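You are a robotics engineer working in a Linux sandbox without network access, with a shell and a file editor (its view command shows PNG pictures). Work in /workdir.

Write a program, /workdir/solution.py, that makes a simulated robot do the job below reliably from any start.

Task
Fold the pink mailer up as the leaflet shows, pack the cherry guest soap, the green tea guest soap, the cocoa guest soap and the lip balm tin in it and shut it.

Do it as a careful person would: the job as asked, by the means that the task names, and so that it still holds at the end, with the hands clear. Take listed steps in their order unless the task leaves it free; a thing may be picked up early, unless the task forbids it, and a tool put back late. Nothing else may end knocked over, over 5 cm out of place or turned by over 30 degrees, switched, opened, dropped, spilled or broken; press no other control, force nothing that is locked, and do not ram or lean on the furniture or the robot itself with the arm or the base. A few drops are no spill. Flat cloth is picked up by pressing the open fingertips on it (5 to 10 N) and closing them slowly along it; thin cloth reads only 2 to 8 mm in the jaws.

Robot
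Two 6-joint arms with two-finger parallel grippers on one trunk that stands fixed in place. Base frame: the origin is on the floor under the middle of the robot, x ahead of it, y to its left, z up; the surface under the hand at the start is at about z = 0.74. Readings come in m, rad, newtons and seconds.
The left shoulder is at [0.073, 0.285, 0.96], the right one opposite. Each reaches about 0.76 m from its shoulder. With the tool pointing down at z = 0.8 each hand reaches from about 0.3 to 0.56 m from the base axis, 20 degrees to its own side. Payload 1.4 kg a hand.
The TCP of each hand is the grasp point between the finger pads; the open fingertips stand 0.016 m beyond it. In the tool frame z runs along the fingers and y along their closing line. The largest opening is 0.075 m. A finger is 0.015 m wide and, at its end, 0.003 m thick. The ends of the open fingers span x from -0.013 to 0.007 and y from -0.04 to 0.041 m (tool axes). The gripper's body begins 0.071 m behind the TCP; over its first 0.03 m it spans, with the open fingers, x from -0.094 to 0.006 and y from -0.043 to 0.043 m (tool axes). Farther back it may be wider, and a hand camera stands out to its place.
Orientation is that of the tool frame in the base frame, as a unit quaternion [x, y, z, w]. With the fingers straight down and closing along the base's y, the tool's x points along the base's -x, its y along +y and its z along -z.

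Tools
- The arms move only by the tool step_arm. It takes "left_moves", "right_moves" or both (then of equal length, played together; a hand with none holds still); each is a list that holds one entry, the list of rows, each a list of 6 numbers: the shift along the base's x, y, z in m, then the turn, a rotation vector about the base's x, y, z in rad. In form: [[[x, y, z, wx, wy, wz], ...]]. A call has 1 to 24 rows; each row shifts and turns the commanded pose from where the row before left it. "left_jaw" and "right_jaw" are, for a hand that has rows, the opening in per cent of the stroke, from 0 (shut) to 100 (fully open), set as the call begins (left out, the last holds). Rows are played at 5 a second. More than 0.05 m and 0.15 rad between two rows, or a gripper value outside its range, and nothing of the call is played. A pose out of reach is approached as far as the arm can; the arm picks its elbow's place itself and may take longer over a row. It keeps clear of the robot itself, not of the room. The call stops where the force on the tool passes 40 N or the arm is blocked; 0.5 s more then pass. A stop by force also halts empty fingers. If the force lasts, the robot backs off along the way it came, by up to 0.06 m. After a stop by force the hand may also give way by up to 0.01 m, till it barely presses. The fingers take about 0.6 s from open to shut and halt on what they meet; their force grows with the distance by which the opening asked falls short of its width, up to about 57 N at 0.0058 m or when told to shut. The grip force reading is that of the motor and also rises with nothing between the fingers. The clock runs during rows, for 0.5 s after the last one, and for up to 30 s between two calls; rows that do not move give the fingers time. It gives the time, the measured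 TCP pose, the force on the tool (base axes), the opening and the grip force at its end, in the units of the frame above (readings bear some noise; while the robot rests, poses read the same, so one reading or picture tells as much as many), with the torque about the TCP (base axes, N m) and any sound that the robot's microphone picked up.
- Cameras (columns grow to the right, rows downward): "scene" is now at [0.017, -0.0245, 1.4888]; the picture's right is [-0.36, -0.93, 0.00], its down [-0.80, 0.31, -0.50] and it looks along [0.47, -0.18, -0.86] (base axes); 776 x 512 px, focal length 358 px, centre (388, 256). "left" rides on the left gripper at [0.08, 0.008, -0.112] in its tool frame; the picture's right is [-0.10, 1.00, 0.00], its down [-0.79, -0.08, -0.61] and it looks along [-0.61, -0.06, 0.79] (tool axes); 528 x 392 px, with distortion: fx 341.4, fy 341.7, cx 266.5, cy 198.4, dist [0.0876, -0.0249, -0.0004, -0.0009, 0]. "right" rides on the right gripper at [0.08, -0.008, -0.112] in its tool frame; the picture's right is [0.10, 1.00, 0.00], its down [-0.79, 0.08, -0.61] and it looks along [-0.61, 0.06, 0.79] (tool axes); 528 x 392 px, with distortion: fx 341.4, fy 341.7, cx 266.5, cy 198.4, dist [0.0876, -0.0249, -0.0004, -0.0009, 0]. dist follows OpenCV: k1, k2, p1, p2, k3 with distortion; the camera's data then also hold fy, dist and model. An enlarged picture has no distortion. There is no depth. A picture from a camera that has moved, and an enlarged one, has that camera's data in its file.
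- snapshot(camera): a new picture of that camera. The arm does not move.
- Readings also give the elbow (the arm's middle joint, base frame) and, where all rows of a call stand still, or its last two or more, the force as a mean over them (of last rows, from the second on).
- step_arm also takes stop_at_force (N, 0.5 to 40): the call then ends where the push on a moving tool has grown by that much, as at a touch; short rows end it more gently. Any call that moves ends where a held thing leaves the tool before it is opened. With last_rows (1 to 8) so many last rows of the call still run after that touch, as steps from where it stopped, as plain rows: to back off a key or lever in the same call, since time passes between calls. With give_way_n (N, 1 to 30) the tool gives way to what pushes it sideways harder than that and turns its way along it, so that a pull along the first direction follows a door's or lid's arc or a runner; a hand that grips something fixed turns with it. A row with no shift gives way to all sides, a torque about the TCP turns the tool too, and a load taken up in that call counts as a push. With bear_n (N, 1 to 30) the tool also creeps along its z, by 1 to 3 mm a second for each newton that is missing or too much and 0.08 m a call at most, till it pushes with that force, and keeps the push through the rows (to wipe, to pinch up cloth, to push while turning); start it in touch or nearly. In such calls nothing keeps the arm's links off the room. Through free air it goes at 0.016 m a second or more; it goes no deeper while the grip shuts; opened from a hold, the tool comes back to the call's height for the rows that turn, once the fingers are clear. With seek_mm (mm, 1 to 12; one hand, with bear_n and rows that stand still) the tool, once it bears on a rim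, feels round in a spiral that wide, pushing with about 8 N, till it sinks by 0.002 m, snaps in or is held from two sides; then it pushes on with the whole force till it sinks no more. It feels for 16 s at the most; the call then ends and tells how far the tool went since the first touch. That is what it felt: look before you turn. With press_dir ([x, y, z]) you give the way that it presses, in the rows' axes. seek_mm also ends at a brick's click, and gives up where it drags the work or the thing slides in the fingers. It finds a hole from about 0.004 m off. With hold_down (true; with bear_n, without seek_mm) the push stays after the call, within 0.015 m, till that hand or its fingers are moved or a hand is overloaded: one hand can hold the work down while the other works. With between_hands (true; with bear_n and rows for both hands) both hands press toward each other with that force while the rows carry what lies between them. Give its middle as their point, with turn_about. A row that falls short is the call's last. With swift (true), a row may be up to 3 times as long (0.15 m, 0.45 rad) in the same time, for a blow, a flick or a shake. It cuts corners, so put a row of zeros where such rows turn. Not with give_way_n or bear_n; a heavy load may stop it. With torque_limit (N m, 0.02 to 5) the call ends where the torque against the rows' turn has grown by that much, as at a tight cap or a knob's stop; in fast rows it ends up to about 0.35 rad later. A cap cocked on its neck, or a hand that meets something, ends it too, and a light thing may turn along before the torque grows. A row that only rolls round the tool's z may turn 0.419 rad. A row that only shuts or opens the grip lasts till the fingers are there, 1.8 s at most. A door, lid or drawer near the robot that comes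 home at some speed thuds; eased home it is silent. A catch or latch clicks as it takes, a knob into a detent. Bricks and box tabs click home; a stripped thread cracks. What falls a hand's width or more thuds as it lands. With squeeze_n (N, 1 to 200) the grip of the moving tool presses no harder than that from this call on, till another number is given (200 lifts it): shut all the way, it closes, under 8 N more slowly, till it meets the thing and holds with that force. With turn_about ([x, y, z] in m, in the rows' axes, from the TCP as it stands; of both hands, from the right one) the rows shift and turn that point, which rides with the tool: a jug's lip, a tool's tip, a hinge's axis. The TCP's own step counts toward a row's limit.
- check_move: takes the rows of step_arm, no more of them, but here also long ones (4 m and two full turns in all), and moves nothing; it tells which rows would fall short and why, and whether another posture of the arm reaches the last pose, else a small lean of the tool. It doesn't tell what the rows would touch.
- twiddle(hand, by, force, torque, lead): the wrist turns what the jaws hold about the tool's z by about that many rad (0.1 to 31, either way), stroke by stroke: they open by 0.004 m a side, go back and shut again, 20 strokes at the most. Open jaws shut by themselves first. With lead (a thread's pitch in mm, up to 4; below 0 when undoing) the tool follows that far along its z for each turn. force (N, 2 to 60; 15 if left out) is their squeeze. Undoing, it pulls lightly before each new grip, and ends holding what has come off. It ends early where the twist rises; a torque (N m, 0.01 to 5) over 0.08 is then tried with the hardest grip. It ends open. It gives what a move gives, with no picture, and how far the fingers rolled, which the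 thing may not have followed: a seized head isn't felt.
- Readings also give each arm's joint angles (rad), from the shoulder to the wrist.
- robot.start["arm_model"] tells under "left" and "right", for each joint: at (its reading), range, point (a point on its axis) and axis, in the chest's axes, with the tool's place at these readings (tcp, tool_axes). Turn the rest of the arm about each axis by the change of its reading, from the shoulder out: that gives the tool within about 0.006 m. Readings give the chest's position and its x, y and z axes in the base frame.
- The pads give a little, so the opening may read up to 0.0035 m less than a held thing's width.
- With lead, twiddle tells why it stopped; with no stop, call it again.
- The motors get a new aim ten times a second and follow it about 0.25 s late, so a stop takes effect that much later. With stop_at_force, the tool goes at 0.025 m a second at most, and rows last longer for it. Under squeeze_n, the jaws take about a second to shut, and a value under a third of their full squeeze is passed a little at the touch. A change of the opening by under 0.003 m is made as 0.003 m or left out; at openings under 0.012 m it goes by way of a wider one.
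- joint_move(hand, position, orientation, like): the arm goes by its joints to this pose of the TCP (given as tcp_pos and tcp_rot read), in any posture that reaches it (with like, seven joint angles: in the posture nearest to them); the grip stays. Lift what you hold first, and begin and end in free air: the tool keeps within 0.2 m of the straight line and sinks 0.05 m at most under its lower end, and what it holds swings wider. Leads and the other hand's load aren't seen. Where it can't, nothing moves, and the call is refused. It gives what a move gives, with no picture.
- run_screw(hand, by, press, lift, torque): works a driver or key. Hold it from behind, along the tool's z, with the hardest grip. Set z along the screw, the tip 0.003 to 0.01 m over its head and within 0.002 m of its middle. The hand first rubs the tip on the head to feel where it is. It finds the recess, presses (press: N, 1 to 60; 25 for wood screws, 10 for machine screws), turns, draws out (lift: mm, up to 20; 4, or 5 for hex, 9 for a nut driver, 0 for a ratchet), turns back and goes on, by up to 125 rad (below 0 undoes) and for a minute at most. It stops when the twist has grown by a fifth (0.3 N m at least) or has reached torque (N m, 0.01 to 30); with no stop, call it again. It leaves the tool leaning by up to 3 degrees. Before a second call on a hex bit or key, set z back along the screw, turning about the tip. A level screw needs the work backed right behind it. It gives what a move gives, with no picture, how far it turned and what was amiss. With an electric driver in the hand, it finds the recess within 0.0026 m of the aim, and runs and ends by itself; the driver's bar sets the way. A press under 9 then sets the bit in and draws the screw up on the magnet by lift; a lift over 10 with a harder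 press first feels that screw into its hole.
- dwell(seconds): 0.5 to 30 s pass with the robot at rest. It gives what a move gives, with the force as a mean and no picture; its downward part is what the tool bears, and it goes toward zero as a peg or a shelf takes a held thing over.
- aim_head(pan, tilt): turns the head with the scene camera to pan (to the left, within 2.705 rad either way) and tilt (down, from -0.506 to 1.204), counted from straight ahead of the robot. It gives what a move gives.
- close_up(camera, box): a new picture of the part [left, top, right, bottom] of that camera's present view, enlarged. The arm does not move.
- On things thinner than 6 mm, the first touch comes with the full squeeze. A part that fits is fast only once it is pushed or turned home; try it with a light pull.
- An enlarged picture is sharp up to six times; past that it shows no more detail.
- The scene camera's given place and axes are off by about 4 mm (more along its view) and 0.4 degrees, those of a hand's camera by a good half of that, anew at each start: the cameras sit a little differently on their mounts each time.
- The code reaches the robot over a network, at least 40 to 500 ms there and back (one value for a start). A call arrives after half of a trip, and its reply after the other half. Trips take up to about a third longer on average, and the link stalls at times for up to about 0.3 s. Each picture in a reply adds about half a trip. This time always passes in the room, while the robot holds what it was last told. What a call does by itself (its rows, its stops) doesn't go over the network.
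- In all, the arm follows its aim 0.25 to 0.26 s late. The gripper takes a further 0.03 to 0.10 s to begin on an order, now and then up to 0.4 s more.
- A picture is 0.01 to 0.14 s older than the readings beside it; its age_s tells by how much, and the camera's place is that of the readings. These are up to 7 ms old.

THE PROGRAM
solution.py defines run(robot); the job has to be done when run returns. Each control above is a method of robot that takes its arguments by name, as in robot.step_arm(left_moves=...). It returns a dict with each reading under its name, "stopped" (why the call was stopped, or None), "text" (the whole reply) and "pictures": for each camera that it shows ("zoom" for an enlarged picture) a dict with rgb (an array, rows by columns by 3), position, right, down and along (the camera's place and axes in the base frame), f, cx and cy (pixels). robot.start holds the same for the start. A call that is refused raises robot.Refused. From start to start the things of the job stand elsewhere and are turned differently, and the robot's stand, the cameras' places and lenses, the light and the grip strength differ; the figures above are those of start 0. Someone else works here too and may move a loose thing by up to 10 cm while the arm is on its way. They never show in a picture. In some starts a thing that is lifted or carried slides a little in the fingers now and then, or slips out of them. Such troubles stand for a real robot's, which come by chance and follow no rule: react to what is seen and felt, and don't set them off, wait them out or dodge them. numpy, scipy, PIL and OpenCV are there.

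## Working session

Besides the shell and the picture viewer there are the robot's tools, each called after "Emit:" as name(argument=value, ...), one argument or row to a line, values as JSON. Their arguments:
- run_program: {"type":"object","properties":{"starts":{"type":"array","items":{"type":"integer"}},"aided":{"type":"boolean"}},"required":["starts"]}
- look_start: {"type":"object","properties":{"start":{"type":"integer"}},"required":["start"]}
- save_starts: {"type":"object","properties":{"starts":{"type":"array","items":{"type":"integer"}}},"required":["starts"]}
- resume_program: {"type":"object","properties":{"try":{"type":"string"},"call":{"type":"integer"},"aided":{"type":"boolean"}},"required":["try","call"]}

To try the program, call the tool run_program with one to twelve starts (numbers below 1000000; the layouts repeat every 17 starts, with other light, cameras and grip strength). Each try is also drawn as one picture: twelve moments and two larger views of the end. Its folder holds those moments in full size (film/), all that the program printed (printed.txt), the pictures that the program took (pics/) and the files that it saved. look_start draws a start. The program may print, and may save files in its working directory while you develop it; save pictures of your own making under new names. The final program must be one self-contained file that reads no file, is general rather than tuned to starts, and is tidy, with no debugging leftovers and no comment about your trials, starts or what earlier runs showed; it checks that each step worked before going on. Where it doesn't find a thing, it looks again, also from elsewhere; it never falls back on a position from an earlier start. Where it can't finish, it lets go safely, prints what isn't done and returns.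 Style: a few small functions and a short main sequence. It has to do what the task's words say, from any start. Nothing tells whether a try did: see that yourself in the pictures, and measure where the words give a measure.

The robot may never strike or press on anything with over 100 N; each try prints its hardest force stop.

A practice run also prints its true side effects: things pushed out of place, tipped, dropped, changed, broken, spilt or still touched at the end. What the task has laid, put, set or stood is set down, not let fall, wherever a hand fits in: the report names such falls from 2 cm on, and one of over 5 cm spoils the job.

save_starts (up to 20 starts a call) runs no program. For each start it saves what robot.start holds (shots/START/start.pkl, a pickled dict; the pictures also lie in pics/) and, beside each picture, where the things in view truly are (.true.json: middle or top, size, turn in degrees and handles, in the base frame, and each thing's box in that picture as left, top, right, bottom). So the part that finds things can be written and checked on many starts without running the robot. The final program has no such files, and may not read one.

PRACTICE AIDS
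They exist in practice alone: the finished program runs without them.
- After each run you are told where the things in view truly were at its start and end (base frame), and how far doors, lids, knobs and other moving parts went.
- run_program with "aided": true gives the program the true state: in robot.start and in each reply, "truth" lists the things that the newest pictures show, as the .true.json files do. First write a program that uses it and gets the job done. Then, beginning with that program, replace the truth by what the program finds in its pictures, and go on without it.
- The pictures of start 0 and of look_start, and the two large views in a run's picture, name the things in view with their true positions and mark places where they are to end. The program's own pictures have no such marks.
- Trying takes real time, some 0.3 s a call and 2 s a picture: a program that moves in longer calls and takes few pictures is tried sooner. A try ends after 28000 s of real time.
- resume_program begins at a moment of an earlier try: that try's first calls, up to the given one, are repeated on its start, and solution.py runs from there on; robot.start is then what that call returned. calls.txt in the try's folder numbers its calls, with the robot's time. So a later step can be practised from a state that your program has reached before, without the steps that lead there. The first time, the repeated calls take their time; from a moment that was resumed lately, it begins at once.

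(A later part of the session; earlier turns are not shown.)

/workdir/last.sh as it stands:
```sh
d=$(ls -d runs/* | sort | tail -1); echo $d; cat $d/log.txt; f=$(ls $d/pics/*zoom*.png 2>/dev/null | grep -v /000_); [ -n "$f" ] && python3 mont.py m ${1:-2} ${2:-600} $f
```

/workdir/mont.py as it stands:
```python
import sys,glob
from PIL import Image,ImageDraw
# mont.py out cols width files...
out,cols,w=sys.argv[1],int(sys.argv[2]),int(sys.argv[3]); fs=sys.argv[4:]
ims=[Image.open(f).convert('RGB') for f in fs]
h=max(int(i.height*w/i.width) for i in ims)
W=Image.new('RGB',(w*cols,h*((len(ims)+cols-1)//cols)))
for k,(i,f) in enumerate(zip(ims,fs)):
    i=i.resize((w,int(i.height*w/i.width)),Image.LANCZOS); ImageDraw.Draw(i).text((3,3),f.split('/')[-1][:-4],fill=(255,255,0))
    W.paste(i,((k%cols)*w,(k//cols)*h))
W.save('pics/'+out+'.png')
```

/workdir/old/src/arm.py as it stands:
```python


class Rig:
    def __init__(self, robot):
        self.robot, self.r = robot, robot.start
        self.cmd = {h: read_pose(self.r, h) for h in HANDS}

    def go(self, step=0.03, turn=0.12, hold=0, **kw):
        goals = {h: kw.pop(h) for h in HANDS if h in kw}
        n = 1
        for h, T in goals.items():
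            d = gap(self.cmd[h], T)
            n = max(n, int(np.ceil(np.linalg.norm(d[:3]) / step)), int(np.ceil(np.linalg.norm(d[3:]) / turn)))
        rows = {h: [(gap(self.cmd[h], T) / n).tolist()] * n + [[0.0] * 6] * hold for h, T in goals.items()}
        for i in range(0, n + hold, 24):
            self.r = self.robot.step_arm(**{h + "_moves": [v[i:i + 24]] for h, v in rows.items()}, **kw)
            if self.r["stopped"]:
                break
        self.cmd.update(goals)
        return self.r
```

Emit:
resume_program(
  try="runs/069_start14",
  call=89,
  aided=true,
)

```text
start 14: the program crashed; ended at 134 s after 2 calls; force stops 0; side effects: mailer right inner is still touched; picture: runs/070_start14/film.png
truly, at the start (base frame, m): pink mailer middle [0.412, -0.109, 0.741], turned -109.0 degrees; cherry guest soap middle [0.509, 0.232, 0.757], turned 64.0 degrees; pink mailer inside top [0.416, -0.11, 0.743], turned -109.0 degrees; green tea guest soap middle [0.419, 0.276, 0.757], turned 64.0 degrees; cocoa guest soap middle [0.371, -0.4, 0.757], turned -90.0 degrees; lip balm tin middle [0.471, -0.4, 0.757], turned -90.0 degrees; pink mailer right outer wall middle [0.367, -0.236, 0.741], turned to 0.0 degrees (shut 90.0, open 0.0); pink mailer right wall top middle [0.356, -0.269, 0.741], turned to 0.0 degrees (shut 90.0, open 0.0); pink mailer right inner wall middle [0.344, -0.302, 0.741], turned to 0.0 degrees (shut 90.0, open 0.0); pink mailer right back ear middle [0.458, -0.261, 0.741], turned to 0.0 degrees (shut 90.0, open 0.0); pink mailer right front ear middle [0.28, -0.199, 0.741], turned to -0.0 degrees (shut 90.0, open 0.0); sample board middle [0.421, -0.4, 0.744], turned -90.0 degrees; pink mailer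 back wall middle [0.502, -0.14, 0.741], turned to -0.0 degrees (shut 90.0, open 0.0); pink mailer front wall middle [0.322, -0.077, 0.741], turned to 0.0 degrees (shut 90.0, open 0.0); pink mailer right lid wing middle [0.554, -0.281, 0.741], turned to 0.0 degrees (shut 90.0, open 0.0); pink mailer left front ear middle [0.365, 0.044, 0.741], turned to -0.0 degrees (shut 90.0, open 0.0)
truly, at the end (base frame, m): pink mailer middle [0.406, -0.093, 0.741], turned -108.0 degrees; cherry guest soap middle [0.509, 0.232, 0.757], turned 64.0 degrees; pink mailer inside top [0.41, -0.095, 0.743], turned -108.0 degrees; green tea guest soap middle [0.419, 0.276, 0.757], turned 64.0 degrees; cocoa guest soap middle [0.371, -0.4, 0.757], turned -90.0 degrees; lip balm tin middle [0.471, -0.4, 0.757], turned -90.0 degrees; pink mailer right wall top middle [0.375, -0.188, 0.807], turned to 49.4 degrees (shut 90.0, open 0.0); pink mailer right inner wall middle [0.384, -0.16, 0.823], turned to 12.5 degrees (shut 90.0, open 0.0); pink mailer right front ear middle [0.337, -0.176, 0.775], turned to 91.0 degrees (shut 90.0, open 0.0); pink mailer right outer wall middle [0.374, -0.191, 0.773], turned to 90.5 degrees (shut 90.0, open 0.0); pink mailer right back ear middle [0.434, -0.2, 0.782], turned to 103.6 degrees (shut 90.0, open 0.0); pink mailer front wall middle [0.341, -0.072, 0.772], turned to 81.9 degrees (shut 90.0, open 0.0); pink mailer right lid wing middle [0.503, -0.246, 0.843], turned to 1.4 degrees (shut 90.0, open 0.0); pink mailer back wall middle [0.485, -0.119, 0.767], turned to 53.3 degrees (shut 90.0, open 0.0); pink mailer lid middle [0.538, -0.137, 0.842], turned to -0.2 degrees (shut 90.0, open 0.0); sample board middle [0.421, -0.4, 0.744], turned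 -90.0 degrees
truly, parts that move: pink mailer right outer wall turns from 90 (shut) to 0 (open) degrees: 0 at the start, 0 to 90.5 on the way, 90.5 at the end; pink mailer right wall top turns from 90 (shut) to 0 (open) degrees: 0 at the start, 0 to 49.4 on the way, 49.4 at the end; pink mailer right inner wall turns from 90 (shut) to 0 (open) degrees: 0 at the start, 0 to 13.6 on the way, 12.5 at the end; pink mailer right back ear turns from 90 (shut) to 0 (open) degrees: 0 at the start, 0 to 103.8 on the way, 103.6 at the end; pink mailer right front ear turns from 90 (shut) to 0 (open) degrees: -0 at the start, -0 to 91 on the way, 91 at the end; pink mailer back wall turns from 90 (shut) to 0 (open) degrees: -0 at the start, -0 to 53.3 on the way, 53.3 at the end; pink mailer front wall turns from 90 (shut) to 0 (open) degrees: 0 at the start, 0 to 90.8 on the way, 81.9 at the end; pink mailer right lid wing turns from 90 (shut) to 0 (open) degrees: 0 at the start, 0 to 1.4 on the way, 1.4 at the end
Traceback (most recent call last):
  File "solution.py", line 7, in run
    take(g,h,'lw',G)
    ~~~~^^^^^^^^^^^^
  File "<string>", line 315, in take
  File "/workdir/src/e_rig.py", line 112, in travel
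    if way is None or not self.go(hand, *way, jaw=jaw):
                          ~~~~~~~^^^^^^^^^^^^^^^^^^^^^
  File "/workdir/src/e_rig.py", line 73, in go
    return self.play({hand: path or [self.arms[hand].aim]}, **options)
           ~~~~~~~~~^^^^^^^^^^^^^^^^^^^^^^^^^^^^^^^^^^^^^^^^^^^^^^^^^^
  File "<string>", line 52, in play
Exception: reach
```

```bash
cd /workdir; sh last.sh 3 520
```

```text
runs/070_start14
   grip left lw [210. 110.] ang -70 flip 1 cost 1397.5 [-169.1   18.4  102.   127.6  168. ]
91  l[-60.6 127.4 513.7] P[0. 0. 0.] w40.4/0 rt=49.4 ri=12.5 rfe=91 LID=-0.2 M([0.406, -0.093, 0.741], -108.0, 0) [left hand out of reach, approached as far as the arm can: row 14 (row 14: joint 4 at its end (1 is at the shoulder); short by 0.028 m and 0.07 rad)]
```

View /workdir/pics/m.png

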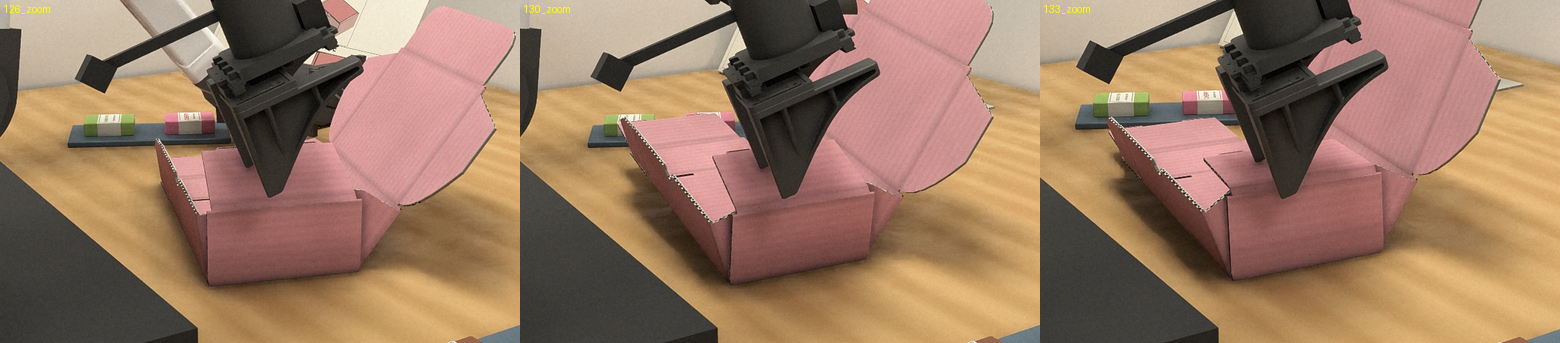

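```bash
cd /workdir
cat topview.py | head -30; python3 topview.py 0 1 2 3 4 5 6 7 8 9 10 11 12 13 14 15 16; python3 -c "
from PIL import Image; print(Image.open('/workdir/pics/m.png').size)"
```

```text
import pickle,sys,cv2,numpy as np
def top(n,res=3.0):
    st=pickle.load(open(f'/workdir/shots/{n}/start.pkl','rb')); c=st['pictures']['scene']
    xs=np.arange(1000,50,-res); ys=np.arange(600,-700,-res)
    P=np.stack([*np.meshgrid(xs,ys,indexing='ij'),np.full((len(xs),len(ys)),740.)],-1)-np.array(c['position'])*1e3
    q=P@np.array([c['right'],c['down'],c['along']]).T
    uv=(q[...,:2]/np.maximum(q[...,2:],1)*c['f']+[c['cx'],c['cy']]).astype(np.float32)
    im=cv2.remap(np.ascontiguousarray(c['rgb'][...,::-1]),uv[...,0],uv[...,1],cv2.INTER_LINEAR)
    for x in (190,400,600,800): cv2.line(im,(0,int((1000-x)/res)),(12,int((1000-x)/res)),(0,255,255),1)
    cv2.line(im,(0,int(810/res)),(im.shape[1],int(810/res)),(0,255,255),1)
    cv2.putText(im,str(n),(15,25),0,.8,(0,255,0),2)
    return im
ns=list(map(int,sys.argv[1:])); ims=[top(n) for n in ns]
while len(ims)%4: ims.append(ims[0]*0)
cv2.imwrite('pics/m.png',np.vstack([np.hstack(ims[i:i+4]) for i in range(0,len(ims),4)]))
(1736, 1585)
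```

View /workdir/pics/m.png

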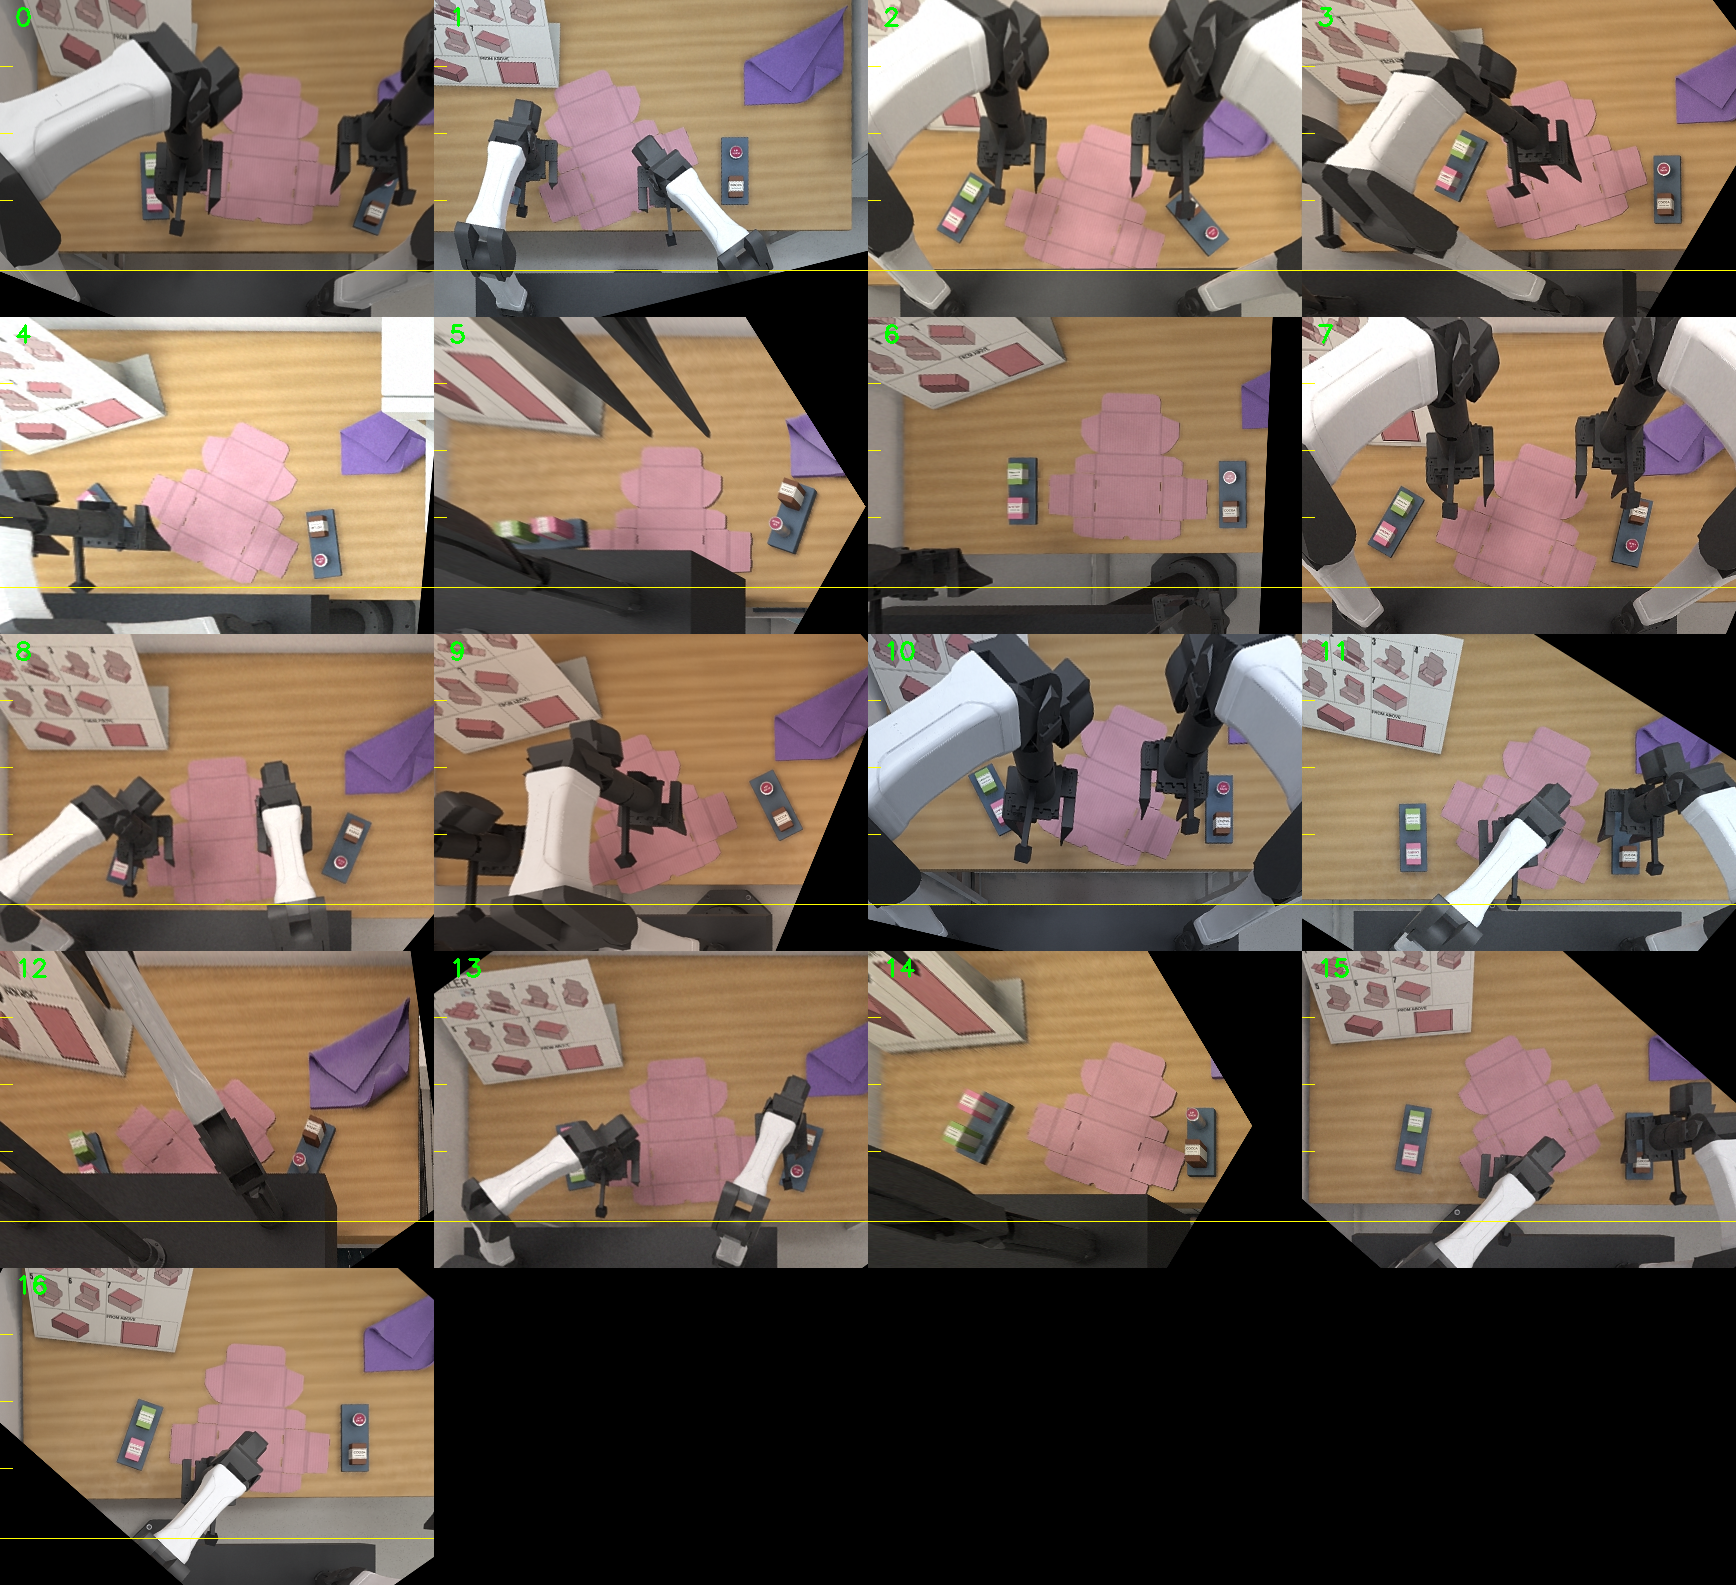

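```bash
cd /workdir; ls; wc src/*.py dev.py
```

```text
G.pkl
G2.pkl
cal_1.pkl
cal_14.pkl
calfit.py
caltest.py
dev.py
exp.py
fitbody.py
fitcol.py
fitcol2.py
geo.py
last.sh
mont.py
offcal.py
old
pics
runs
shots
solution.py
src
start0
stiff.py
stiff2.py
stiff3.py
tab.py
topview.py
   55   204  1400 src/a_math.py
  122   967  6024 src/b_arm.py
   54   472  3301 src/c_card.py
  113   743  5896 src/e_rig.py
  317  1119 21794 dev.py
  661  3505 38415 total
```

```bash
cd /workdir; cat src/a_math.py src/b_arm.py src/c_card.py
```

```text
import numpy as np
import cv2
from scipy.spatial.transform import Rotation

X, Y, Z = np.eye(3)
SIDE = {"left": 1, "right": -1}
OTHER = {"left": "right", "right": "left"}
TABLE = 740.0


def spin(v):
    return cv2.Rodrigues(np.asarray(v, float))[0]


def rot(axis, degrees):
    return spin(np.asarray(axis, float) / np.linalg.norm(axis) * np.radians(degrees))


def turns(axis, angle):
    """Rotation matrices about a coordinate axis, for an array of angles in rad."""
    R = np.zeros(np.shape(angle) + (3, 3))
    i, j = (axis + 1) % 3, (axis + 2) % 3
    R[..., axis, axis] = 1
    R[..., i, i] = R[..., j, j] = np.cos(angle)
    R[..., j, i] = np.sin(angle)
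    R[..., i, j] = -R[..., j, i]
    return R


def pose(p, R=np.eye(3)):
    T = np.zeros(np.broadcast_shapes(np.shape(p)[:-1], np.shape(R)[:-2]) + (4, 4))
    T[..., :3, :3], T[..., :3, 3], T[..., 3, 3] = R, p, 1
    return T


def inv(T):
    return pose(-T[:3, :3].T @ T[:3, 3], T[:3, :3].T)


def apply(T, p):
    return np.asarray(p, float) @ T[:3, :3].T + T[:3, 3]


def about(point, R):
    """The turn R about a point."""
    return pose(point - R @ np.asarray(point, float), R)


def gap(A, B):
    """The shift and the rotation vector that lead from one pose to another."""
    return np.r_[B[:3, 3] - A[:3, 3], Rotation.from_matrix(B[:3, :3] @ A[:3, :3].T).as_rotvec()]


def norm(v):
    return np.linalg.norm(v, axis=-1)


# The arms. The working point of a hand is the middle between its fingertips.
DOWN = np.diag([-1.0, 1.0, -1.0])
UPPER, FORE, CRANK, WRIST = 263.93, 245.0, 60.06, 74.73
TIP, TCP = np.array([44.0, 0.0, 181.56]), pose([0, 0, -16.0])
LOW = np.array([-2.583, -1.536, 0.5, -1.536, -1.536, -2.059])
HIGH = np.array([3.019, 2.059, 3.054, 1.536, 1.536, 2.059])
STIFFNESS = np.array([80, 80, 80, 10, 10, 10]) * 1000.0
FRICTION = np.radians([0.3, 0.8, 0.5, 0.5, 0.4, 0.3])
SHELF = np.array([[-1000, -440, 795], [162, 440, 860]])

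# Spheres that cover an arm: link (6 hand, 3 wrist, 2 forearm), x, y, z, radius, and whether it rides on a finger.
# Those with a y have a twin on the other side.
BALLS = [(6, 0, 1, -5, 5, 1), (6, -1, 2, -15, 7, 1), (6, -4, 2, -26, 9, 1), (6, -17, 2, -26, 6, 1), (6, -3, 3, -42, 9, 1),
         (6, -16, 3, -42, 9, 1), (6, -30, 3, -40, 7, 1), (6, -4, 6, -60, 11, 1), (6, -24, 6, -60, 11, 1),
         (6, -46, 6, -58, 10, 1), (6, -6, 10, -80, 13, 1), (6, -35, 10, -78, 13, 1), (6, -62, 10, -76, 13, 1),
         (6, -85, 12, -79, 13, 1), (6, -10, 30, -100, 15, 0), (6, -44, 30, -100, 15, 0), (6, -82, 30, -101, 15, 0),
         (6, -10, 0, -100, 15, 0), (6, -84, 0, -111, 20, 0), (6, -44, 0, -134, 31, 0), (6, -45, 0, -177, 33, 0),
         (6, 84, 0, -137, 20, 0), (6, 45, 0, -140, 10, 0), (6, 10, 0, -140, 10, 0),
         (3, -73, 0, 78, 30, 0), (3, -71, 0, 51, 30, 0), (3, -5, 0, 4, 49, 0),
         (2, -60, 0, 195, 38, 0), (2, -60, 0, 135, 37, 0), (2, -60, 0, 75, 40, 0)]
BALLS = np.array(BALLS + [(k, x, -y, z, r, -f) for k, x, y, z, r, f in BALLS if y], float)
RADII = BALLS[:, 4]
AT_TIP = (BALLS[:, 0] == 6) & (BALLS[:, 3] > -30)


def shoulder(hand):
    return np.array([60.0, 300.0 * SIDE[hand], 960.0])


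def chain(hand, q):
    """The frames of the six joints and of the fingertips, for an array of joint angles."""
    s = SIDE[hand]
    steps = ((shoulder(hand), 2, -s), (20 * X, 1, 1), (UPPER * Z, 1, 1), ([-CRANK, 0, FORE], 1, 1),
             (WRIST * Z, 0, -s), (0 * Z, 2, -s))
    frames = [np.eye(4)]
    for k, (link, axis, sign) in enumerate(steps):
        frames.append(frames[-1] @ pose(link, turns(axis, sign * q[..., k])))
    return frames[1:] + [frames[-1] @ pose(TIP)]


def joints(hand, T):
    """The joint angles for an array of fingertip poses; out of reach, the elbow's angle falls under its range."""
    s, R = SIDE[hand], T[..., :3, :3]
    w = T[..., :3, 3] - R @ TIP - shoulder(hand)
    yaw = np.arctan2(w[..., 1], w[..., 0])
    R = turns(2, -yaw) @ R
    pitch = np.arctan2(R[..., 0, 2], R[..., 2, 2]) % (2 * np.pi)
    R = turns(1, -pitch) @ R
    r, z = norm(w[..., :2]) - 20 - WRIST * np.sin(pitch), w[..., 2] - WRIST * np.cos(pitch)
    fore = np.hypot(FORE, CRANK)
    c = (r * r + z * z - UPPER ** 2 - fore ** 2) / (2 * UPPER * fore)
    bend = np.arccos(np.clip(c, -1, 1))
    q2 = np.arctan2(r, z) - np.arctan2(fore * np.sin(bend), UPPER + fore * np.cos(bend))
    q3 = bend + np.arctan2(CRANK, FORE) - np.maximum(c - 1, 0) * 10
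    return np.stack([-s * yaw, q2, q3, pitch - q2 - q3, -s * np.arctan2(-R[..., 1, 2], R[..., 2, 2]),
                     -s * np.arctan2(-R[..., 0, 1], R[..., 0, 0])], -1)


def jacobian(hand, q, point=(0, 0, 0)):
    """How a point of the hand shifts (three columns) and the hand turns (three more) with each joint."""
    frames, s = chain(hand, q), SIDE[hand]
    axes = np.array([F[:3, :3] @ a for F, a in zip(frames, (-s * Z, Y, Y, Y, -s * X, -s * Z))])
    return np.c_[np.cross(axes, apply(frames[6], point) - np.array(frames)[:6, :3, 3]), axes]


def spheres(hand, q, opening):
    frames, local = chain(hand, q), BALLS[:, 1:4] + np.outer(BALLS[:, 5], Y) * opening / 2
    centres = np.zeros(q.shape[:-1] + (len(BALLS), 3), np.float32)
    for k in (2, 3, 6):
        on = BALLS[:, 0] == k
        centres[..., on, :] = local[on] @ np.swapaxes(frames[k][..., :3, :3], -1, -2) + frames[k][..., None, :3, 3]
    return centres


def shelf_gap(centres):
    to_shelf = norm(np.maximum(0, np.maximum(SHELF[0] - centres, centres - SHELF[1])))
    return (np.minimum(to_shelf, norm(abs(centres) - shoulder("left")) - 62) - RADII).min(-1)


def arm_gap(a, b):
    d = (a * a).sum(-1)[..., :, None] + (b * b).sum(-1)[..., None, :] - 2 * a @ np.swapaxes(b, -1, -2)
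    return (np.sqrt(np.maximum(d, 0)) - RADII[:, None] - RADII).min((-1, -2))


class Arm:
    """One arm: its joints as read and as commanded, and the errors between what is read and what is true."""

    def __init__(self, hand, reply):
        self.hand, self.errors = hand, np.zeros(17)
        self.read(reply)
        self.aim = self.q

    def read(self, reply):
        R = Rotation.from_quat(reply[self.hand + "_tcp_rot"]).as_matrix()
        self.tcp = pose(np.array(reply[self.hand + "_tcp_pos"]) * 1000, R)
        self.q = joints(self.hand, self.tcp @ inv(TCP))
        self.opening = max(reply[self.hand + "_width"] * 1000, 0)

    def stand(self, errors=None):
        e = self.errors if errors is None else errors
        return pose(e[12:15]) @ about(shoulder(self.hand), spin([e[15], e[16], 0]))

    def tip(self, q=None, errors=None):
        e = self.errors if errors is None else errors
        return self.stand(e) @ chain(self.hand, (self.q if q is None else q) + e[:6])[6]

    def solve(self, T):
        return joints(self.hand, inv(self.stand()) @ T) - self.errors[:6]

    def balls(self, q, opening):
        return apply(self.stand(), spheres(self.hand, q + self.errors[:6], opening))

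    def leaning(self, q, force, point=(0, 0, 0), torque=(0, 0, 0)):
        """The command that makes the soft joints rest at q while the hand pushes with this force."""
        return q + jacobian(self.hand, q, point) @ np.r_[force, torque] / STIFFNESS

    def push(self):
        """The force with which the fingertips push, from how far the joints trail their command."""
        J = jacobian(self.hand, self.q)[:, :3]
        return np.linalg.lstsq(J / (STIFFNESS * FRICTION)[:, None], (self.aim - self.q) / FRICTION, rcond=None)[0]


# The mailer as a flat drawing: x toward the lid, y to the left, from the middle of its floor.
# A panel is given by its parent, a point on its crease, the axis about which it folds up, and its outline.
CARD = 3.0
EAR = [(67.3, 100), (67.3, 156.8), (70.5, 160), (109.8, 160), (122.7, 137), (125.5, 100)]
PANELS = {
    "base": (None, None, None, [(-64, -103.2), (-64, 103.2), (64, 103.2), (64, -103.2)]),
    "front": ("base", (-64, 0), Y, [(-64, -101.3), (-127, -101.3), (-127, -10.3), (-121.5, -9), (-118, -5.5), (-116.5, 0),
                                    (-118, 5.5), (-121.5, 9), (-127, 10.3), (-127, 101.3), (-64, 101.3)]),
    "back": ("base", (64, 0), -Y, [(64, -101.3), (64, 101.3), (127.3, 101.3), (127.3, -101.3)]),
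    "lid": ("back", (127.3, 0), -Y, [(127.3, -93.7), (127.3, 93.7), (252, 93.7), (252, -93.7)]),
    "tuck": ("lid", (251, 0), -Y, [(251, -88.3), (251, 88.3), (288, 88.3), (296, 86.7), (303, 82), (307.8, 75), (309.5, 67),
                                   (309.5, -67), (307.8, -75), (303, -82), (296, -86.7), (288, -88.3)]),
}
for _h, _s in SIDE.items():
    for _name, _parent, _v, _shape in (
            ("front ear", "front", 99.8, [(-u, v) for u, v in EAR]),
            ("back ear", "back", 99.8, EAR),
            ("outer", "base", 103.2, [(-64.2, 103.2), (-65.3, 110), (-65.3, 167.6), (65.3, 167.6), (65.3, 110), (64.2, 103.2)]),
            ("top", _h + " outer", 166.4, [(-61.3, 166.4), (-61.2, 173.1), (61.2, 173.1), (61.3, 166.4)]),
            ("inner", _h + " top", 173.1, [(-61.2, 173.1), (-58.2, 234.5), (58.2, 234.5), (61.2, 173.1)]),
            ("wing", "lid", 91.4, [(129.8, 91.4), (131, 102), (135.5, 111), (143, 120), (153, 129), (166, 138), (182, 147),
                                   (226.2, 147), (246, 91.4)])):
        PANELS[f"{_h} {_name}"] = (_parent, (0, _s * _v), _s * X, [(u, _s * v) for u, v in _shape])
SLOTS = [[(a * 20.5, b * 95), (a * 20.5, b * 99.5), (a * 47, b * 99.5), (a * 47, b * 95)] for a in (1, -1) for b in (1, -1)]


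def frames(M, angles):
    """Where each panel's part of the flat drawing lies, with the floor at M and the creases at these angles."""
    out = {}
    for name, (parent, at, axis, _) in PANELS.items():
        out[name] = out[parent] @ about([*at, CARD / 2], rot(axis, angles.get(name, 0.0))) if parent else M
    return out


def prism(outline, low, high):
    """The bounding planes (rows of normal and offset) of a convex prism: always eight sides, then its two faces."""
    hull = cv2.approxPolyDP(cv2.convexHull(np.float32(outline), clockwise=False), 2.0, True)[:, 0].astype(float)
    d = np.roll(hull, -1, 0) - hull
    n = np.c_[d[:, 1], -d[:, 0]] / norm(d)[:, None]
    sides = np.c_[n, np.zeros(len(n)), -(n @ np.array(outline).T).max(1)]
    return np.r_[sides[np.arange(8) % len(sides)], [[0, 0, -1, low], [0, 0, 1, -high]]]


PRISMS = {name: prism(panel[3], 0, CARD) for name, panel in PANELS.items()}


def solid_gap(centres, radii, planes):
    """The least distance between the spheres and the prisms."""
    planes = np.float32(planes).transpose(1, 0, 2)
    d = planes[..., :3] @ np.float32(centres).reshape(-1, 3).T + planes[..., 3:]
    d = np.hypot(np.maximum(d[:8].max(0), 0), np.maximum(d[8:].max(0), 0)).min(0)
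    return (d.reshape(centres.shape[:-1]) - radii).min(-1)
```

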